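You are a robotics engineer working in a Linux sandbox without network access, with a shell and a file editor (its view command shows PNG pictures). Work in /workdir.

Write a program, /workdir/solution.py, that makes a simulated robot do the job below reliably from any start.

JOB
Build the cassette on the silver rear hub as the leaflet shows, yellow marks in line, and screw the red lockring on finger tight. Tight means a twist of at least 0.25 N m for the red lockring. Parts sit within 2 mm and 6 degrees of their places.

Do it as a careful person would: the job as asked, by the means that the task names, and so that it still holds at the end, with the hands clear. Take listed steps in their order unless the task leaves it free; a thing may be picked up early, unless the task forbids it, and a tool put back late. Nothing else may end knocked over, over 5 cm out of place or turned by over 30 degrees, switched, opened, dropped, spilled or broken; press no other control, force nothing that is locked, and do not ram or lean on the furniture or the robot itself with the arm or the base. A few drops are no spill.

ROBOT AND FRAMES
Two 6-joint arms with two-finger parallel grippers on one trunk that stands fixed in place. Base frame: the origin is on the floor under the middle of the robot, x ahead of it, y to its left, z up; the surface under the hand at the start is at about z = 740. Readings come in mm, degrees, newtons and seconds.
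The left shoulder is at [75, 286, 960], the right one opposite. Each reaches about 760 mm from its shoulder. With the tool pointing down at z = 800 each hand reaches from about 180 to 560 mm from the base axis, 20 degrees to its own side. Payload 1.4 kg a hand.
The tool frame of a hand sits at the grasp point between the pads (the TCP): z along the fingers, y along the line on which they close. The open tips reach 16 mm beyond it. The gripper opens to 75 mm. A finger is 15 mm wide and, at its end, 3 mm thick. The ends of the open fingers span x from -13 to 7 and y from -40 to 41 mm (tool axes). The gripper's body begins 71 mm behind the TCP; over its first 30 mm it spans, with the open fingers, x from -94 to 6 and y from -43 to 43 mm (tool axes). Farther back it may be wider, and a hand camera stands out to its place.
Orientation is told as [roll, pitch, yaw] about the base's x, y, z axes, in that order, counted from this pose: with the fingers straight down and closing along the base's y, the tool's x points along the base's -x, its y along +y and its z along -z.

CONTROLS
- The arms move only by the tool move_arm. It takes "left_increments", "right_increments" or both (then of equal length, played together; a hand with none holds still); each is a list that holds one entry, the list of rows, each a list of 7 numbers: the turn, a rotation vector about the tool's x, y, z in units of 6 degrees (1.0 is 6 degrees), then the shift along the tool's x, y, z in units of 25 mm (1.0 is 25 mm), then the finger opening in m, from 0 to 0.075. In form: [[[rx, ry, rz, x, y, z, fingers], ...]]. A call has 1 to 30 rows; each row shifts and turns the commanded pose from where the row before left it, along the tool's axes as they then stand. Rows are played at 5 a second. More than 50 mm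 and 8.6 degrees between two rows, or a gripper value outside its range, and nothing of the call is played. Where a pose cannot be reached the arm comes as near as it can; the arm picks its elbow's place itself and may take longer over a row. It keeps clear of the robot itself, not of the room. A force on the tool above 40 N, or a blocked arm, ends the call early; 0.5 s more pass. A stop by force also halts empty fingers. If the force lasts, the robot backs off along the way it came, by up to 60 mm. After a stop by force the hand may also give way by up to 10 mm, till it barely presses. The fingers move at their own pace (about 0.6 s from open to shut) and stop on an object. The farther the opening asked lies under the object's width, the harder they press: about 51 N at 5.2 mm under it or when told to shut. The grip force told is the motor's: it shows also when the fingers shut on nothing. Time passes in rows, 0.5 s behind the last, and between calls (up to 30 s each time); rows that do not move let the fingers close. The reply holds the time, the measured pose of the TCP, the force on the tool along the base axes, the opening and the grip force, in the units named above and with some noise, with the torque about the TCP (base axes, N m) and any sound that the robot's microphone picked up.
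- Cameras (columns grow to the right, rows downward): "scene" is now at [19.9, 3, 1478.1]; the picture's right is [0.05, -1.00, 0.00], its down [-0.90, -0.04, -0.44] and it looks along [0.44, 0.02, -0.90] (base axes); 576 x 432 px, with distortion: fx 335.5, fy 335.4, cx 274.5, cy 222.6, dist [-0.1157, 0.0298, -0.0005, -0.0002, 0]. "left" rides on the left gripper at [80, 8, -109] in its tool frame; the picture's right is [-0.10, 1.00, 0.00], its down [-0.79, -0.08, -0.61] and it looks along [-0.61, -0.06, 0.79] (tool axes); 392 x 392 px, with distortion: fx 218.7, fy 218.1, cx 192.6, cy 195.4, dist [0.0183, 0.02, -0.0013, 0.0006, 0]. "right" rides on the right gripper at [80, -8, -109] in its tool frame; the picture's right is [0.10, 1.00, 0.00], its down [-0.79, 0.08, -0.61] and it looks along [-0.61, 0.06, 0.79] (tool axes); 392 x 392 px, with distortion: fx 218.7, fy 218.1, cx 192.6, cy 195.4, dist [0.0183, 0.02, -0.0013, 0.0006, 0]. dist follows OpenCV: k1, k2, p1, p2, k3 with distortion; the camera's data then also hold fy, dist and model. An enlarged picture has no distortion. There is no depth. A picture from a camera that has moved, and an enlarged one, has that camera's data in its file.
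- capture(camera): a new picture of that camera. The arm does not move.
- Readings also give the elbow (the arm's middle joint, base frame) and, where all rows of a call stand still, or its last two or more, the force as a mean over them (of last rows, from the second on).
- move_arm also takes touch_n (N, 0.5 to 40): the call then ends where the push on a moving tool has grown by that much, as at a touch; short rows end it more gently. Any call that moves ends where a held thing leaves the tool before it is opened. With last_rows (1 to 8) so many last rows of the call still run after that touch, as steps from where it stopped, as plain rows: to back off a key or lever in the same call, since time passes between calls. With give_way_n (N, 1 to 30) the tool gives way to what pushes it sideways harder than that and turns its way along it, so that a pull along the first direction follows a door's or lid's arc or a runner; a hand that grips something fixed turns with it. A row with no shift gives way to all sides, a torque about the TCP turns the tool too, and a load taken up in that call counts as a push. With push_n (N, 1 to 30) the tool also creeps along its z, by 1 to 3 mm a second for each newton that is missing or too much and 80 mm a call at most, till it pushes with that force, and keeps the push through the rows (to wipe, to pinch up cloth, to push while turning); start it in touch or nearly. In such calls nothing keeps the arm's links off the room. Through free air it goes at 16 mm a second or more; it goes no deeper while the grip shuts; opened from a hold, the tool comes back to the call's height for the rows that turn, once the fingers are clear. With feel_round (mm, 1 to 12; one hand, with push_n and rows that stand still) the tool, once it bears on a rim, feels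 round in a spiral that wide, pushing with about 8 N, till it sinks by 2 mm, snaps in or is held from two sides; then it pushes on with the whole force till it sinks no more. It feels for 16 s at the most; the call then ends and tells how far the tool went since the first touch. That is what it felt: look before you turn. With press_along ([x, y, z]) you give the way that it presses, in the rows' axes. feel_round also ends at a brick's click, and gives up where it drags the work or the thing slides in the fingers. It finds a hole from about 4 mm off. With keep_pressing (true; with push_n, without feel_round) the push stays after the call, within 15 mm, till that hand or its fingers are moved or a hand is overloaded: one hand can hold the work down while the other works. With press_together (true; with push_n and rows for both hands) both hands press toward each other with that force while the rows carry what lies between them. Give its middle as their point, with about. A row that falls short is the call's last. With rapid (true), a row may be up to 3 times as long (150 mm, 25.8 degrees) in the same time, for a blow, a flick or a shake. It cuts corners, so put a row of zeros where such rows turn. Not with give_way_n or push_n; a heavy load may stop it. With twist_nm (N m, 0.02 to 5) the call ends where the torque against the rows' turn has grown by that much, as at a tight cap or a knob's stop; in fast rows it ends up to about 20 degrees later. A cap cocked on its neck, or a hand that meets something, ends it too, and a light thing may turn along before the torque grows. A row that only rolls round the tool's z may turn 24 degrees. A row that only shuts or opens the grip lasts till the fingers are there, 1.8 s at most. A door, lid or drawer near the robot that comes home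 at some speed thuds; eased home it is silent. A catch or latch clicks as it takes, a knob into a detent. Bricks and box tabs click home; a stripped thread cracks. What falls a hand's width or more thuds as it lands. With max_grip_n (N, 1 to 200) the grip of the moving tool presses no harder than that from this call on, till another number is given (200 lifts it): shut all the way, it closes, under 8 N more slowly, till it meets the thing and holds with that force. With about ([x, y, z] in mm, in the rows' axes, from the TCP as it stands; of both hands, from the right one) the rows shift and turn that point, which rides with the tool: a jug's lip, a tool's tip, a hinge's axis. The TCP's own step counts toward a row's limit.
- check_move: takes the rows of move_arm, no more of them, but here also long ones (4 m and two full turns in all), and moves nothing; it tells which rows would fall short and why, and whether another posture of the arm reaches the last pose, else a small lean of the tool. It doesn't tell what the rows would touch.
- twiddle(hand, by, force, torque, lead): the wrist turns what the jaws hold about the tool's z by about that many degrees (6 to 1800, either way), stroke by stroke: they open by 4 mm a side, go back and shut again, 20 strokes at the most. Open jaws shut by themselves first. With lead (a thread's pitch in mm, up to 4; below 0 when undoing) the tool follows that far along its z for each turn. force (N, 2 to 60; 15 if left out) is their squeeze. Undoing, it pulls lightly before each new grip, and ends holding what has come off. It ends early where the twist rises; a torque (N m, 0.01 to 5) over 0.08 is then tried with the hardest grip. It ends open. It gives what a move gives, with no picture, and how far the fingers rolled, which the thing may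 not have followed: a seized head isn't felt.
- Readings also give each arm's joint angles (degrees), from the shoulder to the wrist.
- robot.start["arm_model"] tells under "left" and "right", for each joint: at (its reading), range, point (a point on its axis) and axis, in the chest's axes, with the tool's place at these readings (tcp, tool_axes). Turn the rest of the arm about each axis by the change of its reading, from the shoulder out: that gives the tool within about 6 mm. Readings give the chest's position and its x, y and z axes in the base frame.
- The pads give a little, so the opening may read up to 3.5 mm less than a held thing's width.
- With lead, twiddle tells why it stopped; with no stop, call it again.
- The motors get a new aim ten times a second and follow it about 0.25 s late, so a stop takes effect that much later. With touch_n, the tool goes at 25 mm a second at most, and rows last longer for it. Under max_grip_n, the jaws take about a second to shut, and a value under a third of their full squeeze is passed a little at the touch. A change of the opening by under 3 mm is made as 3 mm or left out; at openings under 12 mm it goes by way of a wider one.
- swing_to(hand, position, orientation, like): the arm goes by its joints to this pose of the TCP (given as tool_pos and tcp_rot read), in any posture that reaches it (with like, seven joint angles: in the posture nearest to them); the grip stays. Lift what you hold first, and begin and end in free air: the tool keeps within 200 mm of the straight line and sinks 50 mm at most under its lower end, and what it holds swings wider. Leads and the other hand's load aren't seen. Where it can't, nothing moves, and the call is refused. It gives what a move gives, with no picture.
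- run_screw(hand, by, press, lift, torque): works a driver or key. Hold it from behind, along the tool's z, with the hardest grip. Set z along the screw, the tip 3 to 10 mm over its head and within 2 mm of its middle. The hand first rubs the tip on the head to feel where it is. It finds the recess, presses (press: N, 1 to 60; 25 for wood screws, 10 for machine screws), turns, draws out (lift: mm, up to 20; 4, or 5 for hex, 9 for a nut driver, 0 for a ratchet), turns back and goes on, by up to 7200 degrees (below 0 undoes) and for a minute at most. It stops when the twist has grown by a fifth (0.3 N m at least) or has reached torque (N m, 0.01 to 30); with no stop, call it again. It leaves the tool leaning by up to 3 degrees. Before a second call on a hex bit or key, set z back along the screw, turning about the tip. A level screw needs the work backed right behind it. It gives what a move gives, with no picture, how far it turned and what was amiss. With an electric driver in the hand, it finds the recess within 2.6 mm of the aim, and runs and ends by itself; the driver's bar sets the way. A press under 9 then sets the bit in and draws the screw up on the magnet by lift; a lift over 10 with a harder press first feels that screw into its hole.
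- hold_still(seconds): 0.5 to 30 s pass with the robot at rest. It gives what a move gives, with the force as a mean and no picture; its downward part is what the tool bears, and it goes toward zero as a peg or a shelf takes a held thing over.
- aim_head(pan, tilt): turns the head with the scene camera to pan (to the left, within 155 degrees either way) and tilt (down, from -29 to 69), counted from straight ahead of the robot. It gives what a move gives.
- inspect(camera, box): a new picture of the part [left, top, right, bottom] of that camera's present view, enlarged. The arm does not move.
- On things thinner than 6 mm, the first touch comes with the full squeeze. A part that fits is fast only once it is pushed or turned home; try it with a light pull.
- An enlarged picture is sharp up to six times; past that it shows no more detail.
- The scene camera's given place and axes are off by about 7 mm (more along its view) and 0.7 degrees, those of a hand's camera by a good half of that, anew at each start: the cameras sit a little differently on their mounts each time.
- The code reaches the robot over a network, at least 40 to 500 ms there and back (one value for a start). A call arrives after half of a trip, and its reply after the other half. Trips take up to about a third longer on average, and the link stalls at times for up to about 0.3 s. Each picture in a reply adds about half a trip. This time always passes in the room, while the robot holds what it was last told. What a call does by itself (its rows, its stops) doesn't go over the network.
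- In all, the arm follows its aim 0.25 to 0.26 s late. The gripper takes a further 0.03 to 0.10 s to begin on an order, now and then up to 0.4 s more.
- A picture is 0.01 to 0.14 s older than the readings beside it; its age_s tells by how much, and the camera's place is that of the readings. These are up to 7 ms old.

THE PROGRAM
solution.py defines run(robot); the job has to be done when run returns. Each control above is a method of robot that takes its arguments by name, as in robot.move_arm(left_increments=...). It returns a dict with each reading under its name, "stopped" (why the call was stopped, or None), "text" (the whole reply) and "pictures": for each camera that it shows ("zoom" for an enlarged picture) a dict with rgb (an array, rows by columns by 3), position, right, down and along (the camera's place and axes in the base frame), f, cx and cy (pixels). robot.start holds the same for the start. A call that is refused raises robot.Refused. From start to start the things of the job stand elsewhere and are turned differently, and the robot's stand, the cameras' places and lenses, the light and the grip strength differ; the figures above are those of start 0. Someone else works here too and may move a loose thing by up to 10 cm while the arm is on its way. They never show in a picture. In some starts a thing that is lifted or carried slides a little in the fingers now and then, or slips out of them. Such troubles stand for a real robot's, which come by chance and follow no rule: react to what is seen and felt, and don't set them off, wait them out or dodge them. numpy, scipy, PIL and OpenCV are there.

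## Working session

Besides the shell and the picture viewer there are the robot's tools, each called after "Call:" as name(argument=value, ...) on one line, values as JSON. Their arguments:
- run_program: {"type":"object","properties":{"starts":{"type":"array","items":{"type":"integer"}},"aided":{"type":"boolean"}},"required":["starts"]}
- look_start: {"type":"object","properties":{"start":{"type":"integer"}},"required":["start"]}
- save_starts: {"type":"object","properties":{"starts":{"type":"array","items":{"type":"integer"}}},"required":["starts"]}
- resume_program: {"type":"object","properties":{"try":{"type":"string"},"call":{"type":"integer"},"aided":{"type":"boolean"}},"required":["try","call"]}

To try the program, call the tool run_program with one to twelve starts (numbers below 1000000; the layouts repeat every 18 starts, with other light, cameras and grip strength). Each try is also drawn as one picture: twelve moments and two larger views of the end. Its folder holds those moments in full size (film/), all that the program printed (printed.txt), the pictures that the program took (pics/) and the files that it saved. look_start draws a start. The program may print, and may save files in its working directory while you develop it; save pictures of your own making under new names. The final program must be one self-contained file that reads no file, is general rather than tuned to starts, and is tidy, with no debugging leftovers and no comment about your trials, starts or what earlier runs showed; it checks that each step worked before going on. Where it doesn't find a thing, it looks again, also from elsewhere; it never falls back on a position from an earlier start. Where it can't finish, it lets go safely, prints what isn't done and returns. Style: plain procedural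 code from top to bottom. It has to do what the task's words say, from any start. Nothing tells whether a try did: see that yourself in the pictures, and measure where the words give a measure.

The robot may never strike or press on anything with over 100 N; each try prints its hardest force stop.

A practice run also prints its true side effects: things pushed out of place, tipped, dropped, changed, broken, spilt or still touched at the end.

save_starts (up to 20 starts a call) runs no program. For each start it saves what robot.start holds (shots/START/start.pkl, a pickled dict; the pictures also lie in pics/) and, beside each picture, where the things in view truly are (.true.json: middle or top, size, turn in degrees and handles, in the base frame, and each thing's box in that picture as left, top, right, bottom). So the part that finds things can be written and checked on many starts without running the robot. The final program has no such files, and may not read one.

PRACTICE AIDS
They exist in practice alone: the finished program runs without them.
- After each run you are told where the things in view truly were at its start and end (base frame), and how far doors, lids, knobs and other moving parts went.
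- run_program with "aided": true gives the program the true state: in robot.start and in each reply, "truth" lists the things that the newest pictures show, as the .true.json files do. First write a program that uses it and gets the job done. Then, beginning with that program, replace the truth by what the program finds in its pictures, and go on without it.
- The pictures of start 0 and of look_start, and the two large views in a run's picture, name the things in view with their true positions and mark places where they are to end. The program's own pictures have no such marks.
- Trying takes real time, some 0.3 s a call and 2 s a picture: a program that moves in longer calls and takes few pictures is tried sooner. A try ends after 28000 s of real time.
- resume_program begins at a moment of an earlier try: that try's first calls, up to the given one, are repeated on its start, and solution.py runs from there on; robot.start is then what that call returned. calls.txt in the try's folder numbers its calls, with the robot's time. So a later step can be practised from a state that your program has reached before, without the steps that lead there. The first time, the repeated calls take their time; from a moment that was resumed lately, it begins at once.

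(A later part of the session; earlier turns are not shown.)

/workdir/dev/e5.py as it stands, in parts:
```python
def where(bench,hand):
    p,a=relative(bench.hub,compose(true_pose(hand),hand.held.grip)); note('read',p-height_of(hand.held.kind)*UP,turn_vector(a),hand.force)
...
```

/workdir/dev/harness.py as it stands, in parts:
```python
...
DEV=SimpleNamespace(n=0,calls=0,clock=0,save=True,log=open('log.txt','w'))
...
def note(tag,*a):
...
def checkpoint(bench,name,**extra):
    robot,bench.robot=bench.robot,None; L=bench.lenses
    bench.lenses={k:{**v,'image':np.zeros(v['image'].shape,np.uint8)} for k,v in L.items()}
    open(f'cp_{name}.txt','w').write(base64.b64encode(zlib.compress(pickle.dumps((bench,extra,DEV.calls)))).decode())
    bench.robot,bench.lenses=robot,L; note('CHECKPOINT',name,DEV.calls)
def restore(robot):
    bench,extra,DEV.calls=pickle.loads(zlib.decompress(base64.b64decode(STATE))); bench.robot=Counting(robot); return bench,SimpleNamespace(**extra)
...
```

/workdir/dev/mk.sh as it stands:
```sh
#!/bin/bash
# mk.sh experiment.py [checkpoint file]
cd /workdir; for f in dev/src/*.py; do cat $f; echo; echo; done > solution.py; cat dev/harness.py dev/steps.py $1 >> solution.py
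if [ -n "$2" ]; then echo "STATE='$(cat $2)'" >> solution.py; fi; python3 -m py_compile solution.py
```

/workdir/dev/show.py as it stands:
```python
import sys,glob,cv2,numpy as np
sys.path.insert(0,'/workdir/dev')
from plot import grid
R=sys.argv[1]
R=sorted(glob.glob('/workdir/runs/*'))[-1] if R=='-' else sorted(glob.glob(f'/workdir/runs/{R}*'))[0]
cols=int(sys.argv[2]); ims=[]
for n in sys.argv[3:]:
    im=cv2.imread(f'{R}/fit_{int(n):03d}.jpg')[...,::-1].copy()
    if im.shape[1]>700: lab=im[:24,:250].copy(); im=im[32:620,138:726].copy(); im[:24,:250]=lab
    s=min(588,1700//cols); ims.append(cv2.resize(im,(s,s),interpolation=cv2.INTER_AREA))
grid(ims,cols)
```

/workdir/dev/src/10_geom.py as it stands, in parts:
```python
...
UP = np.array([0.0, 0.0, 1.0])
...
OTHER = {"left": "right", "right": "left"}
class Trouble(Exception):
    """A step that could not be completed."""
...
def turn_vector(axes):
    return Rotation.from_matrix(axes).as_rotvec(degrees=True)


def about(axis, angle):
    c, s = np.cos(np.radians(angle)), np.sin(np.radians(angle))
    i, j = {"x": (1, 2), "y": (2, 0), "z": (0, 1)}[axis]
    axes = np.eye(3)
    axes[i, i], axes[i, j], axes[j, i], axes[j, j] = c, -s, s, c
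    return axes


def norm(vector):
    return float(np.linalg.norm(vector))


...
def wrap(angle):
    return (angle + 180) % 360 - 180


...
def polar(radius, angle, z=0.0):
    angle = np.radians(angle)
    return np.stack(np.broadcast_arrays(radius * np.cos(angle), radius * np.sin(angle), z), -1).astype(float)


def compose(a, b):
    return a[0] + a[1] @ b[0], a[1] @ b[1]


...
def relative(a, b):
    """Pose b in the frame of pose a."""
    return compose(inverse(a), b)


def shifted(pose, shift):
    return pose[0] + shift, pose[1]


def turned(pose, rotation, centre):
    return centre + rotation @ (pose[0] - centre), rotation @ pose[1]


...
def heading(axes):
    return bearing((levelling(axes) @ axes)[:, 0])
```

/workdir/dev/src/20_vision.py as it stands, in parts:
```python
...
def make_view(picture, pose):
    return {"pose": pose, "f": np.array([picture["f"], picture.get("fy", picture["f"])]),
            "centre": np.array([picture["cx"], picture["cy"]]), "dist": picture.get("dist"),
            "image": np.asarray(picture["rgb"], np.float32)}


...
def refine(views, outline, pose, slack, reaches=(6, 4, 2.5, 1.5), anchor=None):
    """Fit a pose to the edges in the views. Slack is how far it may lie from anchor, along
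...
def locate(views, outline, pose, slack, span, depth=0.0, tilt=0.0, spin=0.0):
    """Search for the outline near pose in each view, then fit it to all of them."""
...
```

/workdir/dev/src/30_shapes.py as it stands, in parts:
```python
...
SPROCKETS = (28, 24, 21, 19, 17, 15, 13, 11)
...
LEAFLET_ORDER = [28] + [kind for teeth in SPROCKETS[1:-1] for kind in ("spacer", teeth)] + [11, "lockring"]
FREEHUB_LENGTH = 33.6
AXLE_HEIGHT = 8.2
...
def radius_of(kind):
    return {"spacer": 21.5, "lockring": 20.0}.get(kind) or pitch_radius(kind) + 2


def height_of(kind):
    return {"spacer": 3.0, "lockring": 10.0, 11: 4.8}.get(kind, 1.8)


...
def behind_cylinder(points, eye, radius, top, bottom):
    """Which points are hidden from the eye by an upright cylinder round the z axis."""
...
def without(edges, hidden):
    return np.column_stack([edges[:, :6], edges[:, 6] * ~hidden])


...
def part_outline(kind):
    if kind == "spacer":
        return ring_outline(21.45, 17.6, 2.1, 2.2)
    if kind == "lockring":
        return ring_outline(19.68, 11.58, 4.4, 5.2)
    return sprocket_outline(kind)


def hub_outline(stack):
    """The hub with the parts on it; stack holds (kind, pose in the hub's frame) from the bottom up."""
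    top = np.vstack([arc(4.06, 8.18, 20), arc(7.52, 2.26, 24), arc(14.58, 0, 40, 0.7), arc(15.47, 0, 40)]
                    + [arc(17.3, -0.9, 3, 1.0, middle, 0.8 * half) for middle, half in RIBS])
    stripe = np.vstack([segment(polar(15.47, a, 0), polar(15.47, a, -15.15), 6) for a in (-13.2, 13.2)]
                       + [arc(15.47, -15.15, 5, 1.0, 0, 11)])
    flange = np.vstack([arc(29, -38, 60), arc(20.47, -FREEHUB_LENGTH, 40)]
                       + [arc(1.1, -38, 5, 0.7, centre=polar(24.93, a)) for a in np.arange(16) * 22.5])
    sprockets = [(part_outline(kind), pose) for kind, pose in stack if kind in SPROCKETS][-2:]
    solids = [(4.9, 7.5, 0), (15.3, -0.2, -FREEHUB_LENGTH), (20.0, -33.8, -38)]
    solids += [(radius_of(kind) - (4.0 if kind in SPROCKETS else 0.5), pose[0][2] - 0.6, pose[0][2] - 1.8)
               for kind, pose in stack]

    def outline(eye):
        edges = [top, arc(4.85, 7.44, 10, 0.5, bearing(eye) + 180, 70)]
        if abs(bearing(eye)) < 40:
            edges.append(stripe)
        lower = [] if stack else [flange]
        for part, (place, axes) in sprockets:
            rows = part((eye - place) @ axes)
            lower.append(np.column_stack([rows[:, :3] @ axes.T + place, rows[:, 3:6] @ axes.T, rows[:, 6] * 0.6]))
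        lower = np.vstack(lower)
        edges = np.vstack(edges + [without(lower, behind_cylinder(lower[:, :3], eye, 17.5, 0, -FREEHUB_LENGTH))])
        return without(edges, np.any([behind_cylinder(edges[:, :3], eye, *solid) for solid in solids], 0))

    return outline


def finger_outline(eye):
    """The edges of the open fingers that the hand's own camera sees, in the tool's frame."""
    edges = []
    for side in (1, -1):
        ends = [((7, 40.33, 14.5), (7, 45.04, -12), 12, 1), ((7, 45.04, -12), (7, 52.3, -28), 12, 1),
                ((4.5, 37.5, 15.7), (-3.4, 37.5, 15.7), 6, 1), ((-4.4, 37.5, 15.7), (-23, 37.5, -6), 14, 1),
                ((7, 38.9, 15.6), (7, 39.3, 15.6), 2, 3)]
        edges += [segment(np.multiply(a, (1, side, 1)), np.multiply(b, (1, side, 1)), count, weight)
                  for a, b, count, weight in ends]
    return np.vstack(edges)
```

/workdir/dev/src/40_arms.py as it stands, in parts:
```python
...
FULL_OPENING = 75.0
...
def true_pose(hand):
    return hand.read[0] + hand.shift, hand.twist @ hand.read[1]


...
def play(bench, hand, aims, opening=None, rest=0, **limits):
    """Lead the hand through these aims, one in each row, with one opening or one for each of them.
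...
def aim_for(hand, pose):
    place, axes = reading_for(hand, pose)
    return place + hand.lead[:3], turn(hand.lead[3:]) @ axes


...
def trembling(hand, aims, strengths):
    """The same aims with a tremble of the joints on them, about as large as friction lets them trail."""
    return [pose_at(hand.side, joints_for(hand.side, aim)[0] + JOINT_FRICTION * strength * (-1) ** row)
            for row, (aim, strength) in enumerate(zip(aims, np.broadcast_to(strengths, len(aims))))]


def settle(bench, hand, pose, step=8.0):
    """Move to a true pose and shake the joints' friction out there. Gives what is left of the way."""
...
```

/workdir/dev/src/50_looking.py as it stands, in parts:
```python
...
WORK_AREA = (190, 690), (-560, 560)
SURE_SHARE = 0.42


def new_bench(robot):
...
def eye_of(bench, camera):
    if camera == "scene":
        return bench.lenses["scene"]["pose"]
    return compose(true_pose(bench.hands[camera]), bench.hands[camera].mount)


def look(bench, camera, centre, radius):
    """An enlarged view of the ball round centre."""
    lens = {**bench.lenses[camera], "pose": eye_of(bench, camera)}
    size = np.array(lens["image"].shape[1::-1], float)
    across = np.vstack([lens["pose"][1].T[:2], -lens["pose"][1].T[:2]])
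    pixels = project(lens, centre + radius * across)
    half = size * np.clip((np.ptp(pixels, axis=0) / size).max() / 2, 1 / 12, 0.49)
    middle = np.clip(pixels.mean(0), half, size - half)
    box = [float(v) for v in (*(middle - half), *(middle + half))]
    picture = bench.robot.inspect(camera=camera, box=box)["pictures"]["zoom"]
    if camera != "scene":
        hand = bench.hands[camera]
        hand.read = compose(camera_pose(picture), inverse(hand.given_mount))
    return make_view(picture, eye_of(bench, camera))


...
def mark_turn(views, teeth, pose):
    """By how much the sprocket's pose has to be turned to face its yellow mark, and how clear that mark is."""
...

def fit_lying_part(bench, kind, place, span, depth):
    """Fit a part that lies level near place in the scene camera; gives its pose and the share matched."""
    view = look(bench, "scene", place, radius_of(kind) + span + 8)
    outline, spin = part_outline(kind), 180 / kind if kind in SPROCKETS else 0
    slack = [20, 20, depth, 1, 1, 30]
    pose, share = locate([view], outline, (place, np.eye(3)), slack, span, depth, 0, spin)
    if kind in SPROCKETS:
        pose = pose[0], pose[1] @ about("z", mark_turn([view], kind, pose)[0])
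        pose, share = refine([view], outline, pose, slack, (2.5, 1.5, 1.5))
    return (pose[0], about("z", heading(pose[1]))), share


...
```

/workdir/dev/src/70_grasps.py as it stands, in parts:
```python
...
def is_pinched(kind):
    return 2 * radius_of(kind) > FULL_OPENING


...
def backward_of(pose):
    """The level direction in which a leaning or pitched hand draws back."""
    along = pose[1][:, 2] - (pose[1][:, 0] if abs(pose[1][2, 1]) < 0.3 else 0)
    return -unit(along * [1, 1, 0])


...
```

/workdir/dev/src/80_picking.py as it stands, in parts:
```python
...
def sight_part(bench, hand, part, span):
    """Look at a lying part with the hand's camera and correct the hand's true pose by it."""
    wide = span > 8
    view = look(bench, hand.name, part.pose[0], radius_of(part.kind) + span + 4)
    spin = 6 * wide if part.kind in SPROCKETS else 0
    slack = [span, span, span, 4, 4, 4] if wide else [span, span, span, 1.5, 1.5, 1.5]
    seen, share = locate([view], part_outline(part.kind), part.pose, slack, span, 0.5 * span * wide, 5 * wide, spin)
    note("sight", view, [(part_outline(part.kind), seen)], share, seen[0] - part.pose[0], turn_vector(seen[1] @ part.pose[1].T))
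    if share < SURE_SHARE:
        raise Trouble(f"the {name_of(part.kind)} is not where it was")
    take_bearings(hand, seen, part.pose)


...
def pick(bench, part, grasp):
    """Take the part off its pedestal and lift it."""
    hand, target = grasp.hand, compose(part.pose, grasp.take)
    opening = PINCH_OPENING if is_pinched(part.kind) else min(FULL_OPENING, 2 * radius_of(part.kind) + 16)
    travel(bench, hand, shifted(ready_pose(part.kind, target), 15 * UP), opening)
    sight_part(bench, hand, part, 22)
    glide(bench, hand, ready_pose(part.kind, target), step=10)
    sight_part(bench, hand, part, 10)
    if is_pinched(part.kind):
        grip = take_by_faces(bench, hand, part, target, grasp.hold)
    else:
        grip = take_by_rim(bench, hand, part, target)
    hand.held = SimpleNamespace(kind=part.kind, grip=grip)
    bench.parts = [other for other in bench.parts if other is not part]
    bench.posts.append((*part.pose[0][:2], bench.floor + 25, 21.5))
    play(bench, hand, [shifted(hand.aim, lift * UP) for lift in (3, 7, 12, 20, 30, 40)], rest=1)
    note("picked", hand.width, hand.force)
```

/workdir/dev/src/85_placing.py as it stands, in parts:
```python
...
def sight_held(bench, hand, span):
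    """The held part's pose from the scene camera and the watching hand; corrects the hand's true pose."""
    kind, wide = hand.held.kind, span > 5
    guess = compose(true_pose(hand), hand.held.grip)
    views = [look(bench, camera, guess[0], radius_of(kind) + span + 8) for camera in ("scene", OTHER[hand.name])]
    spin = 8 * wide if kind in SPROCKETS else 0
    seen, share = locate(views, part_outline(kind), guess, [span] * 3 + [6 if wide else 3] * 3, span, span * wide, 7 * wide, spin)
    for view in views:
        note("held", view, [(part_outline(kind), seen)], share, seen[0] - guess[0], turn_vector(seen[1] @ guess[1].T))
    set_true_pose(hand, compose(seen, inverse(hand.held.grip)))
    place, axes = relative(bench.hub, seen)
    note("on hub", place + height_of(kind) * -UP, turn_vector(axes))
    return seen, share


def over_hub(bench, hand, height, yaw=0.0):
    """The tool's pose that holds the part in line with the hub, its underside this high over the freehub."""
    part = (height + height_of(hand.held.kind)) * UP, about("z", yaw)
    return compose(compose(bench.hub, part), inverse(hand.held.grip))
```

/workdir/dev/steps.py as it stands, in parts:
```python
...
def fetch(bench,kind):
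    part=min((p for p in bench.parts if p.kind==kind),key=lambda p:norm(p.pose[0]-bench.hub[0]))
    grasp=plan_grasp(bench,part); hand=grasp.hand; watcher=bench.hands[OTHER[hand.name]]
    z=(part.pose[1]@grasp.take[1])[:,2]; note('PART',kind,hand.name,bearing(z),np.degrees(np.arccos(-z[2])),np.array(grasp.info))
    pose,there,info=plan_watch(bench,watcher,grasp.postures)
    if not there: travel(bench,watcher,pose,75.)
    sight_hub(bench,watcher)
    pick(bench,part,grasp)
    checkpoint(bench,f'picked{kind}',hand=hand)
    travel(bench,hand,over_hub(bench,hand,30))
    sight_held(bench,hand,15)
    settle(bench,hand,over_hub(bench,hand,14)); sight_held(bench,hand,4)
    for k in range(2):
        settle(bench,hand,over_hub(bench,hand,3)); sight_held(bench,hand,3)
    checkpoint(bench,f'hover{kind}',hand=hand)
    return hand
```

View /workdir/pics/a.png

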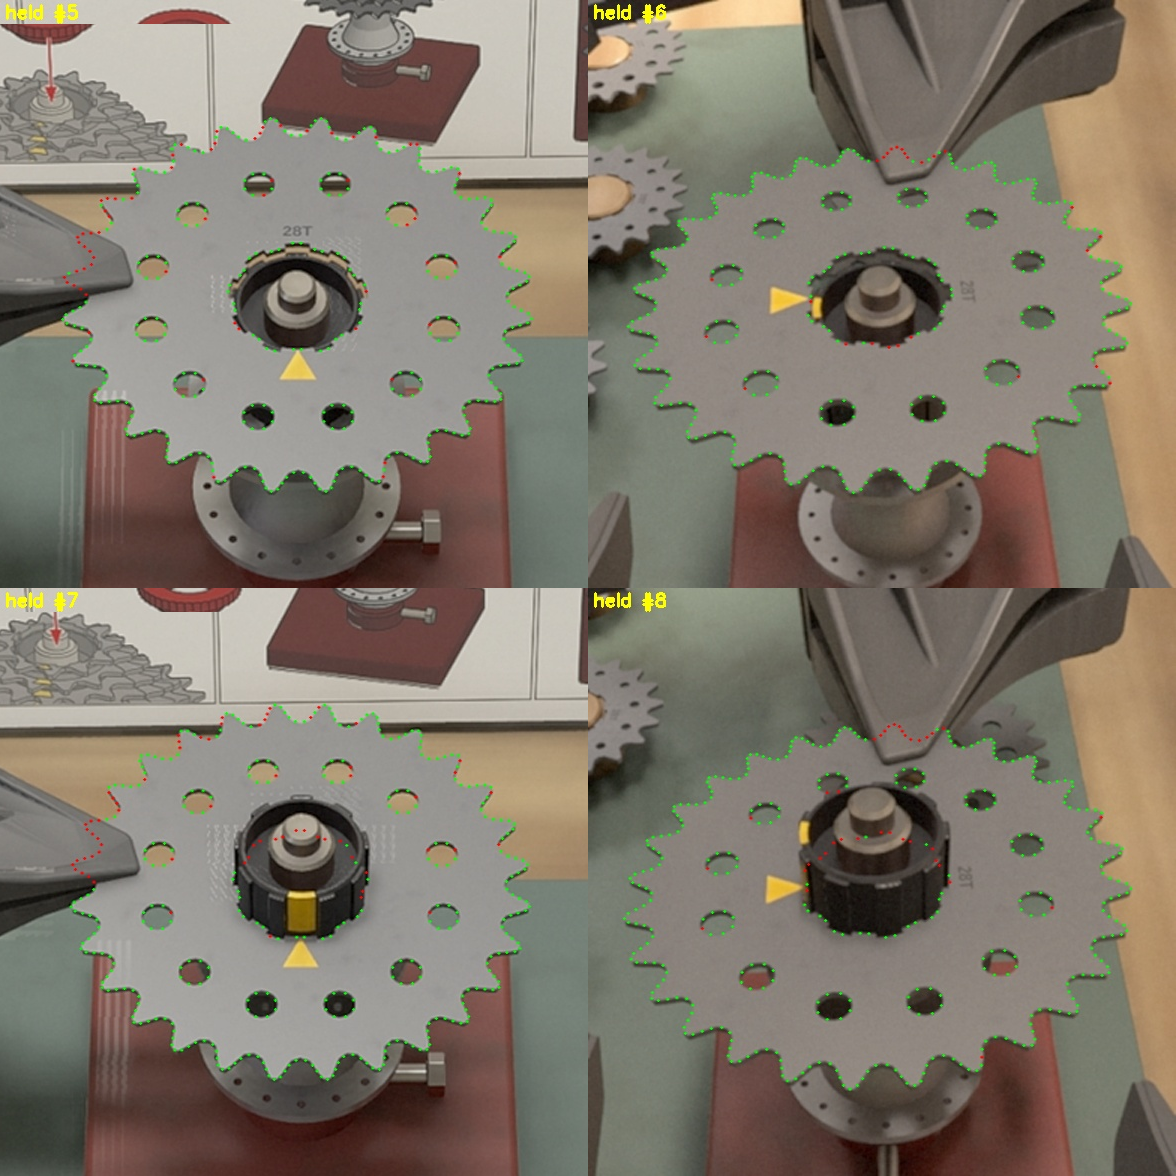

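```bash
cd /workdir; cat >> dev/src/85_placing.py <<'EOF'


def held_on_hub(bench, hand):
    """Where the held part's underside is in the hub's frame, and how it is turned."""
    place, axes = relative(bench.hub, compose(true_pose(hand), hand.held.grip))
    return place - height_of(hand.held.kind) * axes[:, 2], turn_vector(axes)


def stack_top(bench):
    return sum(height_of(kind) for kind, _ in bench.stack) - FREEHUB_LENGTH


def release_height(bench, kind):
    """How low the part's underside can be brought before the fingers would meet the stack."""
    if is_pinched(kind):
        return stack_top(bench) + (8.0 if bench.stack else 1.0)
    return stack_top(bench) + (3.5 if kind == "spacer" else 1.0)


def line_up(bench, hand):
    """Bring the held part in line with the hub, just over the freehub."""
    for _ in range(6):
        settle(bench, hand, over_hub(bench, hand, 3))
        sight_held(bench, hand, 3)
        place, rotation = held_on_hub(bench, hand)
        if norm(place[:2]) < 0.8 and norm(rotation[:2]) < 1.2 and abs(rotation[2]) < 0.6:
            return


def lower(bench, hand, start, end, step=0.6, circling=0.0, twisting=0.0):
    """Lower the held part with a tremble, circling and twisting that much. Gives the height it has got to."""
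    heights = np.linspace(start, end, max(int(abs(start - end) / step), 18 if circling else 6))
    rows = np.arange(len(heights))
    poses = [shifted(over_hub(bench, hand, height, twisting * np.sin(0.7 * row)), polar(circling * row / rows[-1], 47 * row))
             for row, height in zip(rows, heights)]
    aims = trembling(hand, [aim_for(hand, pose) for pose in poses], 1.4)
    last = [aim_for(hand, over_hub(bench, hand, end))] * 4
    play(bench, hand, aims + trembling(hand, last, np.array([1.2, 1.0, 0.8, 0]) * (-1) ** len(aims)))
    note("lower", end, *held_on_hub(bench, hand), hand.force)
    return held_on_hub(bench, hand)[0][2]


def slide_on(bench, hand):
    """Work the held part onto the splines and down to where it can be let go. Tells whether it went on."""
    goal = release_height(bench, hand.held.kind)
    first = max(goal - 3, -7.0)
    height = lower(bench, hand, 3, first)
    for circling, twisting in ((1.5, 1.5), (3.0, 3.0)):
        if height > -1.8:
            height = lower(bench, hand, first, first, circling=circling, twisting=twisting)
    if height > -1.8:
        return False
    if height > goal + 1:
        lower(bench, hand, first, goal, 1.2)
    return True


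def let_go(bench, hand):
    """Open the fingers and draw them away from the hub."""
    kind, pose = hand.held.kind, true_pose(hand)
    hand.held = None
    if is_pinched(kind):
        play(bench, hand, [], 9.0, rest=3)
        back = backward_of(pose)
        play(bench, hand, [shifted(hand.aim, far * back) for far in (3, 7, 12, 18, 25, 34, 45, 55)], rest=1)
    else:
        play(bench, hand, [], min(FULL_OPENING, 2 * radius_of(kind) + 12), rest=3)
        play(bench, hand, [shifted(hand.aim, lift * UP) for lift in (2, 5, 9, 15, 25, 38, 52)], rest=1)


def sight_seated(bench, watcher, kind):
    """The pose in the hub's frame of the part that was let go last, and the share of it that was matched."""
    seat = compose(bench.hub, ((stack_top(bench) + height_of(kind)) * UP, np.eye(3)))
    views = [look(bench, camera, seat[0], radius_of(kind) + 14) for camera in ("scene", watcher.name)]
    outline = on_hub_outline(kind, stack_top(bench) + height_of(kind))
    fits = [refine(views, outline, shifted(seat, rise * UP), [1, 1, 4, 4, 4, 3]) for rise in (0, 2, 4, 7, 10)]
    seen, share = max(fits, key=lambda fit: fit[1])
    for view in views:
        note("seated", view, [(outline, seen)], share, seen[0] - seat[0], turn_vector(seen[1] @ seat[1].T))
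    return relative(bench.hub, seen), share
EOF
python3 - <<'EOF'
p='/workdir/dev/src/30_shapes.py'
s=open(p).read()
s=s.replace('''def hub_outline(stack):''','''def on_hub_outline(kind, height):
    """A part's outline without what the hub hides when the part's top face is at this height on it."""
    part = part_outline(kind)

    def outline(eye):
        edges = part(eye)
        hidden = behind_cylinder(edges[:, :3], eye, 18.2, -height, -height - FREEHUB_LENGTH)
        return without(edges, hidden | behind_cylinder(edges[:, :3], eye, 5.5, AXLE_HEIGHT - height, -height - 20))

    return outline


def hub_outline(stack):''')
open(p,'w').write(s)
EOF
cat >> dev/steps.py <<'EOF'
def finish(bench,hand):
    kind=hand.held.kind; watcher=bench.hands[OTHER[hand.name]]
    let_go(bench,hand)
    pose,share=sight_seated(bench,watcher,kind)
    bench.stack.append((kind,pose))
    checkpoint(bench,f'done{len(bench.stack)}')
def do(bench,kind):
    hand=fetch(bench,kind)
    for k in range(3):
        line_up(bench,hand)
        if slide_on(bench,hand): break
    else: raise Trouble('no')
    sight_held(bench,hand,3)
    finish(bench,hand)
EOF
python3 - <<'EOF'
p='/workdir/dev/steps.py'
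s=open(p).read()
s=s.replace("""    for k in range(2):
        settle(bench,hand,over_hub(bench,hand,3)); sight_held(bench,hand,3)
""","")
s=s.replace("f'picked{kind}'","f'picked{len(bench.stack)+1}'").replace("f'hover{kind}'","f'hover{len(bench.stack)+1}'")
open(p,'w').write(s)
EOF
cat > dev/e6.py <<'EOF'
def run(robot):
    bench,x=restore(robot); hand=x.hand
    lower(bench,hand,-19,release_height(bench,28),1.2)
    finish(bench,hand)
    do(bench,'spacer')
    do(bench,24)
EOF
dev/mk.sh dev/e6.py runs/014_start1/cp_in28.txt
```

```text
(no output)
```

Call:
resume_program(try="014_start1", call=77)

```text
start 1: the program ran to its end; ended at 268 s after 98 calls; force stops 0; side effects: none; picture: runs/015_start1/film.png
truly, at the start (base frame, mm): twenty-eight-tooth sprocket middle [500.0, 320.0, 770.0], turned -78.0 degrees; black spacer ring middle [325.0, -130.0, 772.0], turned -90.0 degrees; twenty-four-tooth sprocket middle [505.0, 165.0, 770.0], turned -105.0 degrees; black spacer ring middle [325.0, -205.0, 772.0], turned -90.0 degrees; twenty-one-tooth sprocket middle [340.0, 330.0, 770.0], turned -70.0 degrees; black spacer ring middle [325.0, -280.0, 772.0], turned -90.0 degrees; nineteen-tooth sprocket middle [355.0, 205.0, 770.0], turned -98.0 degrees; black spacer ring middle [410.0, -130.0, 772.0], turned -90.0 degrees; seventeen-tooth sprocket middle [515.0, -145.0, 770.0], turned -76.0 degrees; black spacer ring middle [410.0, -205.0, 772.0], turned -90.0 degrees; fifteen-tooth sprocket middle [340.0, 95.0, 770.0], turned -108.0 degrees; black spacer ring middle [410.0, -280.0, 772.0], turned -90.0 degrees; thirteen-tooth sprocket middle [520.0, -340.0, 770.0], turned -81.0 degrees; eleven-tooth sprocket middle [520.0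, -248.0, 771.0], turned -102.0 degrees; red lockring middle [375.0, -355.0, 766.0], turned -90.0 degrees; cassette job board middle [425.0, -5.0, 756.0], turned -90.0 degrees
truly, at the end (base frame, mm): twenty-eight-tooth sprocket middle [485.0, -5.0, 848.0], turned -90.0 degrees; black spacer ring middle [325.0, -130.0, 772.0], turned -90.0 degrees; twenty-four-tooth sprocket middle [484.0, -7.0, 880.0], turned -56.0 degrees; black spacer ring middle [325.0, -205.0, 772.0], turned -90.0 degrees; twenty-one-tooth sprocket middle [340.0, 330.0, 770.0], turned -70.0 degrees; black spacer ring middle [325.0, -280.0, 772.0], turned -90.0 degrees; nineteen-tooth sprocket middle [355.0, 205.0, 770.0], turned -98.0 degrees; seventeen-tooth sprocket middle [515.0, -145.0, 770.0], turned -76.0 degrees; black spacer ring middle [410.0, -205.0, 772.0], turned -90.0 degrees; fifteen-tooth sprocket middle [340.0, 95.0, 770.0], turned -108.0 degrees; black spacer ring middle [410.0, -280.0, 772.0], turned -90.0 degrees; thirteen-tooth sprocket middle [520.0, -340.0, 770.0], turned -81.0 degrees; eleven-tooth sprocket middle [520.0, -248.0, 771.0], turned -102.0 degrees; red lockring middle [375.0, -355.0, 766.0], turned -90.0 degrees; silver rear hub middle [485.0, -5.0, 819.0], turned -90.0 degrees; cassette job board middle [425.0, -5.0, 756.0], turned -90.0 degrees
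```

```bash
cd /workdir; cat runs/015_start1/log.txt | awk '!/^\[[0-9]+ [0-9]+s\] (held|seated) #/ || !s++ || s%2'
```

```text
[78 98s] lower -32.60 [ -0.78  -0.11 -29.91] [0.09 0.18 0.01] [ 0.2 -0.1  0.3]
[82 102s] seated #1 0.88 [ 0.25  0.25 -0.29] [ 0.28  0.03 -0.09]
[82 102s] CHECKPOINT done1 82
[82 102s] PART spacer right 30.09 25.00 [17.1  35.3  13.11]
[85 111s] hub scene #3 0.87 [ 0.06  0.04 -0.  ] [-0.    0.01 -0.06]
[86 111s] hub hand #4 0.75 [-3.07 -1.43  1.42] [-0.02  0.57 -0.55]
[87 111s] hub hand #5 0.76 [-0.04 -0.08 -0.24] [0.01 0.05 0.01]
[90 120s] sight #6 0.90 [ 2.05 -9.11  7.65] [-0.71  1.68 -0.  ]
[92 122s] sight #7 0.89 [ 0.46 -1.81 -0.41] [ 0.    0.13 -0.  ]
[94 126s] sight #8 0.78 [-0.92  1.37  0.48] [-0.03 -0.1  -0.  ]
[94 126s] close_in [0.59 1.57 1.39] [ 0.1  -0.26  0.05]
[96 129s] sight #9 0.72 [-0.    0.16  0.06] [-0.   -0.02 -0.  ]
[96 129s] close_in [-0.75  0.29 -0.39] [-0.06  0.09  0.16]
[98 134s] picked 41.50 [ 0.2 -0.5 -1. ]
[98 134s] CHECKPOINT picked2 98
[101 138s] held #10 0.43 [-1.23 -1.03  4.29] [1.44 2.05 0.01]
[101 138s] on hub [ 0.68  2.27 38.06] [-1.62 -1.7   0.38]
[104 142s] held #12 0.41 [-0.85  0.92 -0.77] [-0.17  0.49  0.  ]
[104 142s] on hub [ 0.58 -0.85 10.78] [ 0.4  -0.7   0.26]
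[104 142s] CHECKPOINT hover2 104
[107 146s] held #14 0.39 [-0.29  0.24  0.26] [ 0.05  0.02 -0.  ]
[107 146s] on hub [-0.35 -0.34  3.8 ] [-0.07 -0.07 -0.01]
[108 151s] lower -7.00 [ 0.26 -0.25 -5.11] [-0.15 -0.1   0.13] [ 0.   0.5 -0.2]
[109 156s] lower -28.30 [ -0.31  -0.2  -25.59] [-0.25  0.06  0.02] [ 1.4  1.  -0.9]
[111 156s] held #16 0.34 [-0.54 -0.13  0.01] [-0.7  -0.12  0.  ]
[111 156s] on hub [  0.23  -0.06 -25.59] [0.45 0.18 0.01]
[115 160s] seated #18 0.85 [ 0.17 -0.11 -0.25] [-0.1   0.48  0.  ]
[115 160s] CHECKPOINT done2 115
[115 160s] PART 24 left -2.90 62.00 [15.29  5.59 66.37]
[117 167s] hub scene #20 0.88 [-0.01 -0.02 -0.  ] [-0.    0.01 -0.11]
[118 167s] hub hand #21 0.69 [-5.95  3.68  0.26] [0.74 1.46 0.67]
[119 167s] hub hand #22 0.65 [-0.1   0.55 -0.48] [ 0.15 -0.03  0.01]
[122 180s] sight #23 0.60 [-0.09 -1.64 -0.83] [ 1.79  4.89 -3.02]
[124 182s] sight #24 0.61 [0.16 1.87 0.23] [-0.03 -0.05  0.18]
[126 186s] sight #25 0.59 [-1.4  -1.45 -1.03] [-0.01 -0.04 -0.08]
[126 186s] close_in [-1.65 -1.41 -6.54] [0.26 0.95 0.06]
[128 190s] sight #26 0.58 [-0.95 -0.89 -0.17] [-0.01  0.01 -0.13]
[128 190s] close_in [-0.35 -0.89 -0.96] [ 0.18  0.4  -0.24]
[130 193s] sight #27 0.56 [ 0.16 -0.17 -1.47] [-0.03 -0.01  0.1 ]
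[130 193s] close_in [ 1.37  0.42 -2.39] [ 0.07 -0.08  0.2 ]
[132 197s] sight #28 0.57 [-0.1  -0.47 -0.26] [ 0.01 -0.03 -0.01]
[132 197s] close_in [ 0.99 -0.17  0.3 ] [-0.19 -0.23  0.16]
[135 203s] picked 0.70 [-0.2 -0.3 -2. ]
[135 203s] CHECKPOINT picked3 135
[138 206s] held #29 0.75 [11.    2.81 -2.2 ] [ -0.09   5.42 -16.18]
[138 206s] on hub [-12.48  -5.5   27.27] [ -0.7   -5.92 -16.51]
[141 212s] held #31 0.73 [-7.29  3.22 -0.51] [ 1.22 -0.01  0.07]
[141 212s] on hub [ 6.71 -5.41 11.56] [-1.47  0.12  0.58]
[141 212s] CHECKPOINT hover3 141
[144 216s] held #33 0.81 [ 1.29 -0.11 -0.02] [ 0.11 -0.37 -0.  ]
[144 216s] on hub [-0.97 -0.24  0.05] [-0.5   0.23 -0.02]
[147 220s] held #35 0.81 [ 0.01 -1.32  0.21] [-0.04 -0.12 -0.27]
[147 220s] on hub [0.07 1.65 3.54] [ 0.19  0.18 -0.29]
[150 223s] held #37 0.80 [0.37 0.53 0.22] [-0.04 -0.02  0.12]
[150 223s] on hub [-0.31  0.18  3.7 ] [0.16 0.08 0.02]
[151 228s] lower -7.00 [-0.51  0.86 -0.94] [-0.33 -0.02 -0.07] [-0.6  1.3  1.5]
[152 233s] lower -7.00 [-0.32  1.1  -1.76] [-0.92 -0.15  0.14] [ 1.6 -1.1  2.8]
[153 235s] lower -7.00 [-0.46  1.4  -0.23] [0.58 0.16 1.92] [ 0.6 -0.9  0. ]
[156 238s] held #39 0.79 [-0.93 -0.41  0.2 ] [-0.14  0.06 -0.23]
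[156 238s] on hub [0.39 1.83 4.9 ] [ 0.47 -0.16  1.59]
[159 242s] held #41 0.79 [ 0.14  0.62 -0.33] [ 0.05 -0.11  0.13]
[159 242s] on hub [ 0.92 -1.51  5.72] [0.24 0.22 1.03]
[162 245s] held #43 0.81 [ 0.49 -0.23 -0.16] [ 0.04  0.24 -0.06]
[162 245s] on hub [-0.8  -0.2   0.87] [-0.57 -0.28  0.18]
[165 249s] held #45 0.80 [ 1.03  0.76 -0.06] [ 0.06 -0.09  0.11]
[165 249s] on hub [-0.21 -0.43  1.75] [ 0.15 -0.02  0.08]
[166 254s] lower -7.00 [-0.55 -0.26 -1.19] [0.11 0.18 0.28] [-1.8  1.9  1. ]
[167 259s] lower -7.00 [-0.35 -0.06 -0.77] [0.13 0.08 0.28] [0.3 0.8 0.3]
[168 260s] lower -7.00 [-2.28  0.62 -1.81] [-0.91 -0.18  1.9 ] [-0.1 -0.4  1.4]
[169 264s] lower -20.80 [-0.95  0.52 -1.62] [-0.16  0.19  2.79] [-0.2  0.9  3.9]
[171 264s] held #47 0.83 [-1.53 -0.5   1.39] [ 1.1  -0.89  0.02]
[171 264s] on hub [ 0.61  1.02 -0.25] [-1.24  1.11  2.83]
[175 268s] seated #49 0.14 [ 0.25 -0.23 10.96] [ 0.31 -0.02  1.29]
[175 268s] CHECKPOINT done3 175
```

View /workdir/runs/015_start1/film.png

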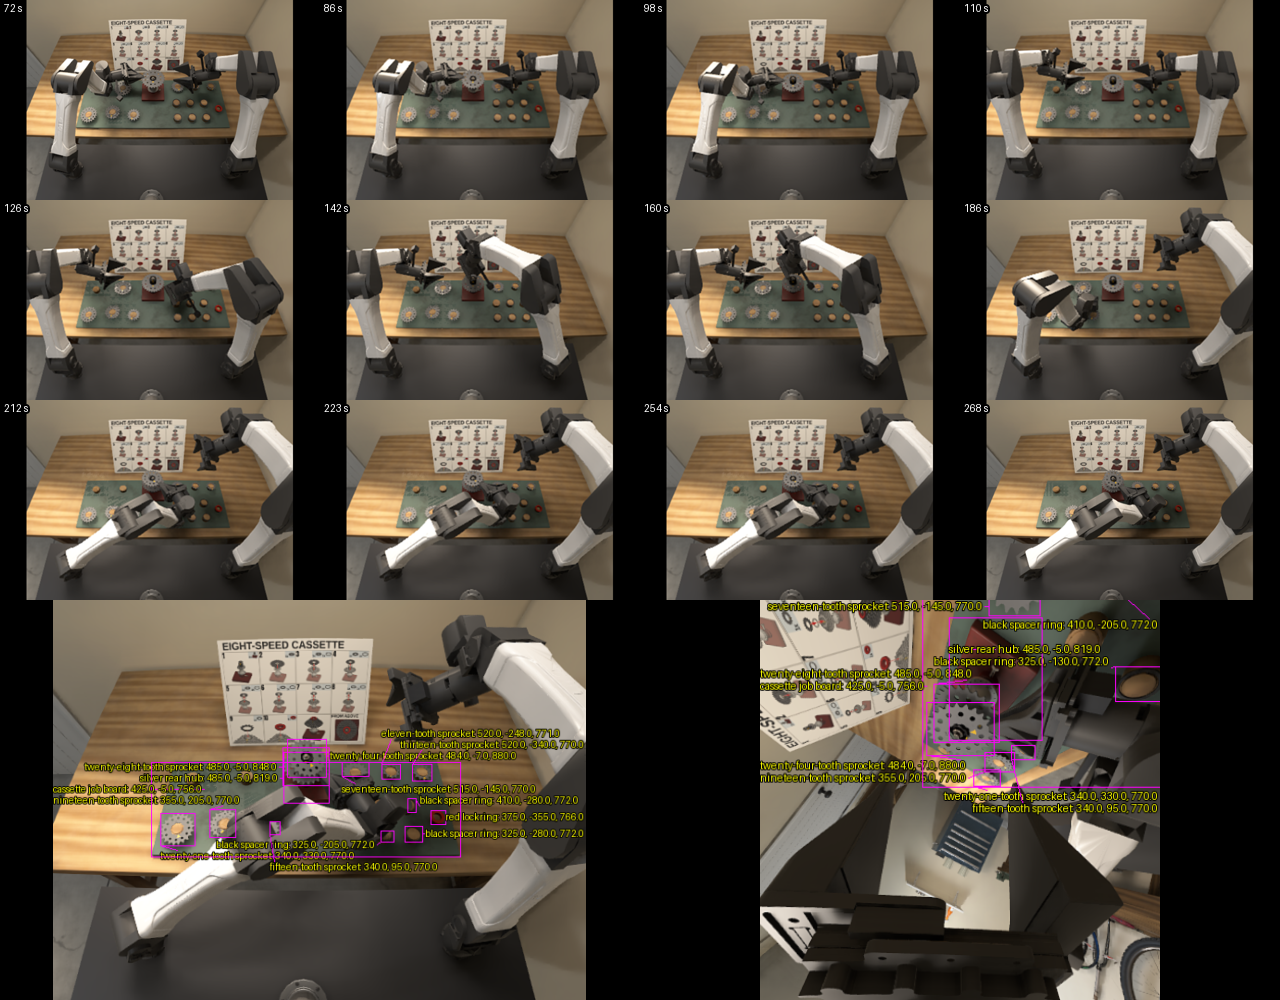

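```bash
cd /workdir; python3 dev/show.py 015 4 23 24 28 29 30 31 37 38 10 11 14 15; python3 - <<'EOF'
import pickle,zlib,base64,numpy as np
from types import SimpleNamespace
b,e,c=pickle.loads(zlib.decompress(base64.b64decode(open('/workdir/runs/015_start1/cp_done1.txt').read())))
for p in b.parts: print(p.kind,p.pose[0].round(1),np.degrees(np.arctan2(p.pose[1][1,0],p.pose[1][0,0])).round(1),round(p.share,2))
print(b.hub)
EOF
```

```text
24 [501.5 172.5 762.8] 165.1 0.99
21 [336.7 337.6 764.5] -160.0 1.0
19 [351.5 212.2 764.8] 172.1 1.0
17 [ 511.7 -137.2  761.6] -165.9 0.98
15 [337.2 102.6 763.5] 162.1 1.0
13 [ 517.1 -331.9  760.8] -170.9 0.96
11 [ 518.3 -240.6  762.3] 168.1 0.97
lockring [ 373.4 -348.4  760.6] -179.9 0.98
spacer [ 408.1 -272.8  763.4] -179.9 0.84
spacer [ 323.  -272.8  764.4] -179.9 0.76
spacer [ 408.2 -197.7  763.5] -179.9 0.68
spacer [ 408.2 -122.7  763.6] -179.9 0.72
spacer [ 323.8 -198.3  763. ] -179.9 0.74
spacer [ 324.5 -123.1  761.6] -179.9 0.66
(array([481.3439212 ,   2.35433374, 873.91605898]), array([[-0.99992214,  0.00561769,  0.01114259],
       [-0.00565526, -0.99997842, -0.00334306],
       [ 0.01112357, -0.00340581,  0.99993233]]))
```

View /workdir/pics/a.png

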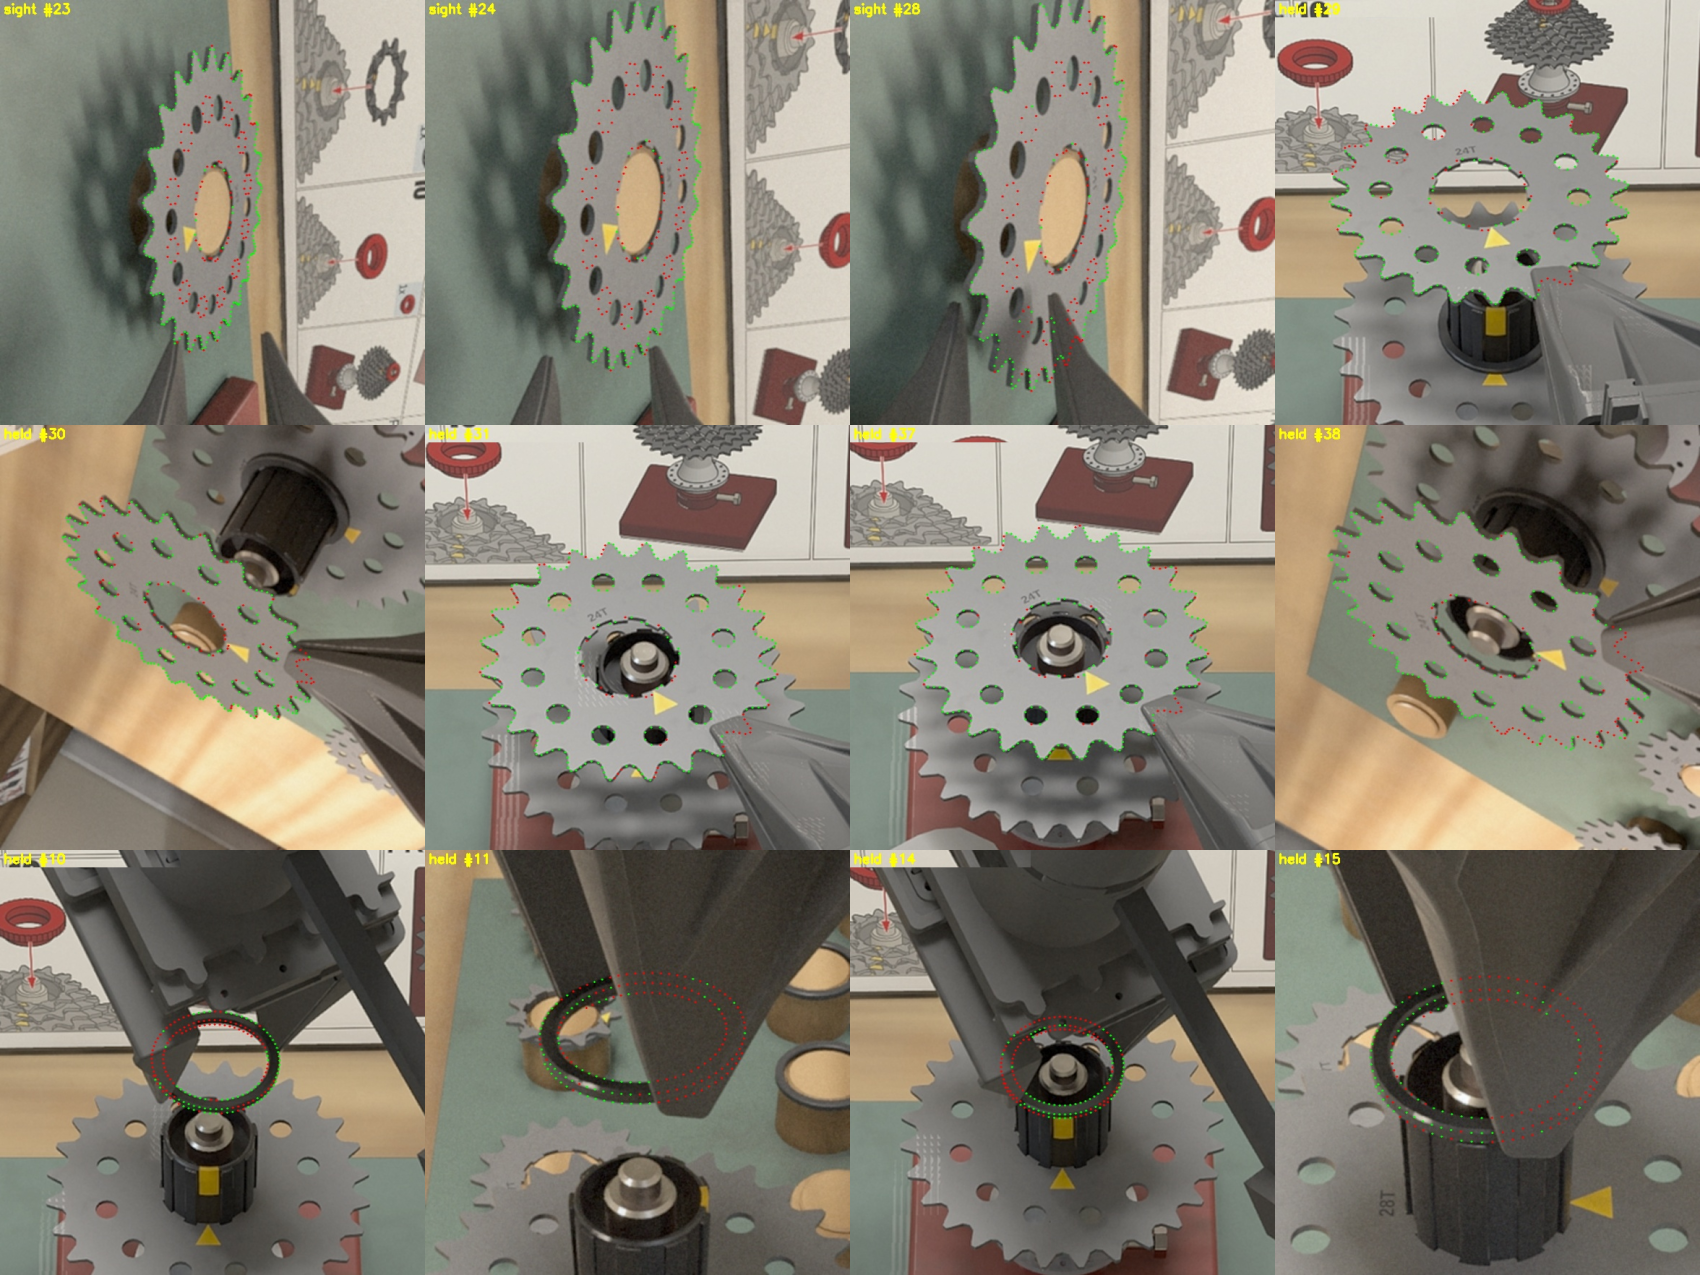

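```bash
cd /workdir; python3 - <<'EOF'
import re
def sub(p,a,b):
    p='/workdir/dev/'+p; s=open(p).read(); assert a in s,(p,a); open(p,'w').write(s.replace(a,b))
sub('src/30_shapes.py','def finger_outline(eye):','''def hidden_by_hand(tool, width, eye):
    """A test for the points that the fingers or the gripper's body hide from the eye."""
    eye = (eye - tool[0]) @ tool[1]

    def hidden(points):
        points = (points - tool[0]) @ tool[1]

        def crossing(axis, level):
            share = (level - points[:, axis]) / (eye[axis] - points[:, axis] + 1e-9)
            return (points + (eye - points) * np.where((share > -0.01) & (share < 1), share, 1e6)[:, None]).T

        x, y, _ = crossing(2, -62)
        found = (x > -94) & (x < 10) & (np.abs(y) < 46)
        for side, (beyond, tip) in product((1, -1), ((0, 17), (3, 17), (8, -12), (15, -28))):
            x, _, z = crossing(1, side * (width / 2 + beyond))
            found |= (z < tip) & (z > -65) & (x < 8) & (x > 0.9 * (z - 16) - 6)
        return found

    return hidden


def finger_outline(eye):''')
sub('src/50_looking.py','''def fit_lying_part(bench, kind, place, span, depth):
    """Fit a part that lies level near place in the scene camera; gives its pose and the share matched."""
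    view = look(bench, "scene", place, radius_of(kind) + span + 8)
    outline, spin = part_outline(kind), 180 / kind if kind in SPROCKETS else 0
    slack = [20, 20, depth, 1, 1, 30]
    pose, share = locate([view], outline, (place, np.eye(3)), slack, span, depth, 0, spin)
    if kind in SPROCKETS:
        pose = pose[0], pose[1] @ about("z", mark_turn([view], kind, pose)[0])
        pose, share = refine([view], outline, pose, slack, (2.5, 1.5, 1.5))
    return (pose[0], about("z", heading(pose[1]))), share
''','''def fit_part(views, kind, guess, slack, span, depth=0.0, tilt=0.0, any_turn=False):
    """Find a part near its guessed pose, a sprocket with the right tooth at its mark."""
    outline, spin = part_outline(kind), 180 / kind * any_turn if kind in SPROCKETS else 0
    pose, share = locate(views, outline, guess, slack, span, depth, tilt, spin)
    if kind in SPROCKETS:
        angle, clear = mark_turn(views, kind, pose)
        note("mark", wrap(angle), clear)
        if angle and clear > CLEAR_MARK:
            pose, share = refine(views, outline, (pose[0], pose[1] @ about("z", angle)), slack, (2.5, 1.5, 1.5))
    return pose, share


def fit_lying_part(bench, kind, place, span, depth):
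    """Fit a part that lies level near place in the scene camera; gives its pose and the share matched."""
    view = look(bench, "scene", place, radius_of(kind) + span + 8)
    pose, share = fit_part([view], kind, (place, np.eye(3)), [20, 20, depth, 1, 1, 30], span, depth, any_turn=True)
    return (pose[0], about("z", heading(pose[1]))), share
''')
sub('src/50_looking.py','SURE_SHARE = 0.42\n','SURE_SHARE = 0.42\nCLEAR_MARK = 0.8\n')
sub('src/50_looking.py','''    return make_view(picture, eye_of(bench, camera))
''','''    view = make_view(picture, eye_of(bench, camera))
    tests = [hidden_by_hand(true_pose(hand), hand.width, view["pose"][0]) for hand in bench.hands.values() if hand.held]
    return {**view, "hidden": tests[0]} if tests else view
''')
sub('src/80_picking.py','''    spin = 6 * wide if part.kind in SPROCKETS else 0
    slack = [span, span, span, 4, 4, 4] if wide else [span, span, span, 1.5, 1.5, 1.5]
    seen, share = locate([view], part_outline(part.kind), part.pose, slack, span, 0.5 * span * wide, 5 * wide, spin)
''','''    slack = [span] * 3 + [5 if wide else 1.5] * 3
    seen, share = fit_part([view], part.kind, part.pose, slack, span, 0.5 * span * wide, 6 * wide, wide)
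''')
sub('src/80_picking.py','sight_part(bench, hand, part, 10)','sight_part(bench, hand, part, 8)')
sub('src/85_placing.py','''    spin = 8 * wide if kind in SPROCKETS else 0
    seen, share = locate(views, part_outline(kind), guess, [span] * 3 + [6 if wide else 3] * 3, span, span * wide, 7 * wide, spin)
''','''    seen, share = fit_part(views, kind, guess, [span] * 3 + [6 if wide else 3] * 3, span, span * wide, 7 * wide, wide)
''')
sub('src/85_placing.py','''    first = max(goal - 3, -7.0)
    height = lower(bench, hand, 3, first)
    for circling, twisting in ((1.5, 1.5), (3.0, 3.0)):
        if height > -1.8:
            height = lower(bench, hand, first, first, circling=circling, twisting=twisting)
    if height > -1.8:
        return False
    if height > goal + 1:
        lower(bench, hand, first, goal, 1.2)
    return True
''','''    height = lower(bench, hand, 3, -8)
    for circling, twisting in ((1.5, 1.5), (3.0, 3.0)):
        if height > max(goal, -3.5):
            height = lower(bench, hand, -8, -8, circling=circling, twisting=twisting)
    if goal < -6 and height < -3.5:
        lower(bench, hand, -8, goal - 2, 1.2)
    sight_held(bench, hand, 3)
    return held_on_hub(bench, hand)[0][2] < -1.9
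''')
sub('steps.py',"""    else: raise Trouble('no')
    sight_held(bench,hand,3)
""","""    else: raise Trouble('no')
""")
sub('steps.py',"""    bench.stack.append((kind,pose))
""","""    if share<.4 or abs(pose[0][2]-stack_top(bench)-height_of(kind))>1.5: raise Trouble('not seated')
    bench.stack.append((kind,pose))
""")
open('/workdir/dev/harness.py','a').write('''_stp=set_true_pose
def set_true_pose(hand,pose):
    _stp(hand,pose)
    with open('pairs.txt','a') as f: print(hand.side,int(hand.held is not None),DEV.calls,*np.r_[hand.read[0],turn_vector(hand.read[1]),pose[0],turn_vector(pose[1])].round(3),file=f)
''')
EOF
cat > dev/e7.py <<'EOF'
def run(robot):
    bench,x=restore(robot)
    for kind in LEAFLET_ORDER[len(bench.stack):-1]: do(bench,kind)
EOF
cat > dev/log.sh <<'EOF'
#!/bin/bash
# log.sh run [pattern to drop]
R=$(ls -d /workdir/runs/$1* | head -1); cat $R/log.txt | awk '!/^\[[0-9]+ [0-9]+s\] (held|seated) #/ || !s++ || s%2' | grep -Ev "${2:-zzzz}" | sed 's/  */ /g;s/\[ /[/g'; tail -5 $R/printed.txt
EOF
chmod +x dev/log.sh
dev/mk.sh dev/e7.py runs/015_start1/cp_done2.txt
```

```text
(no output)
```

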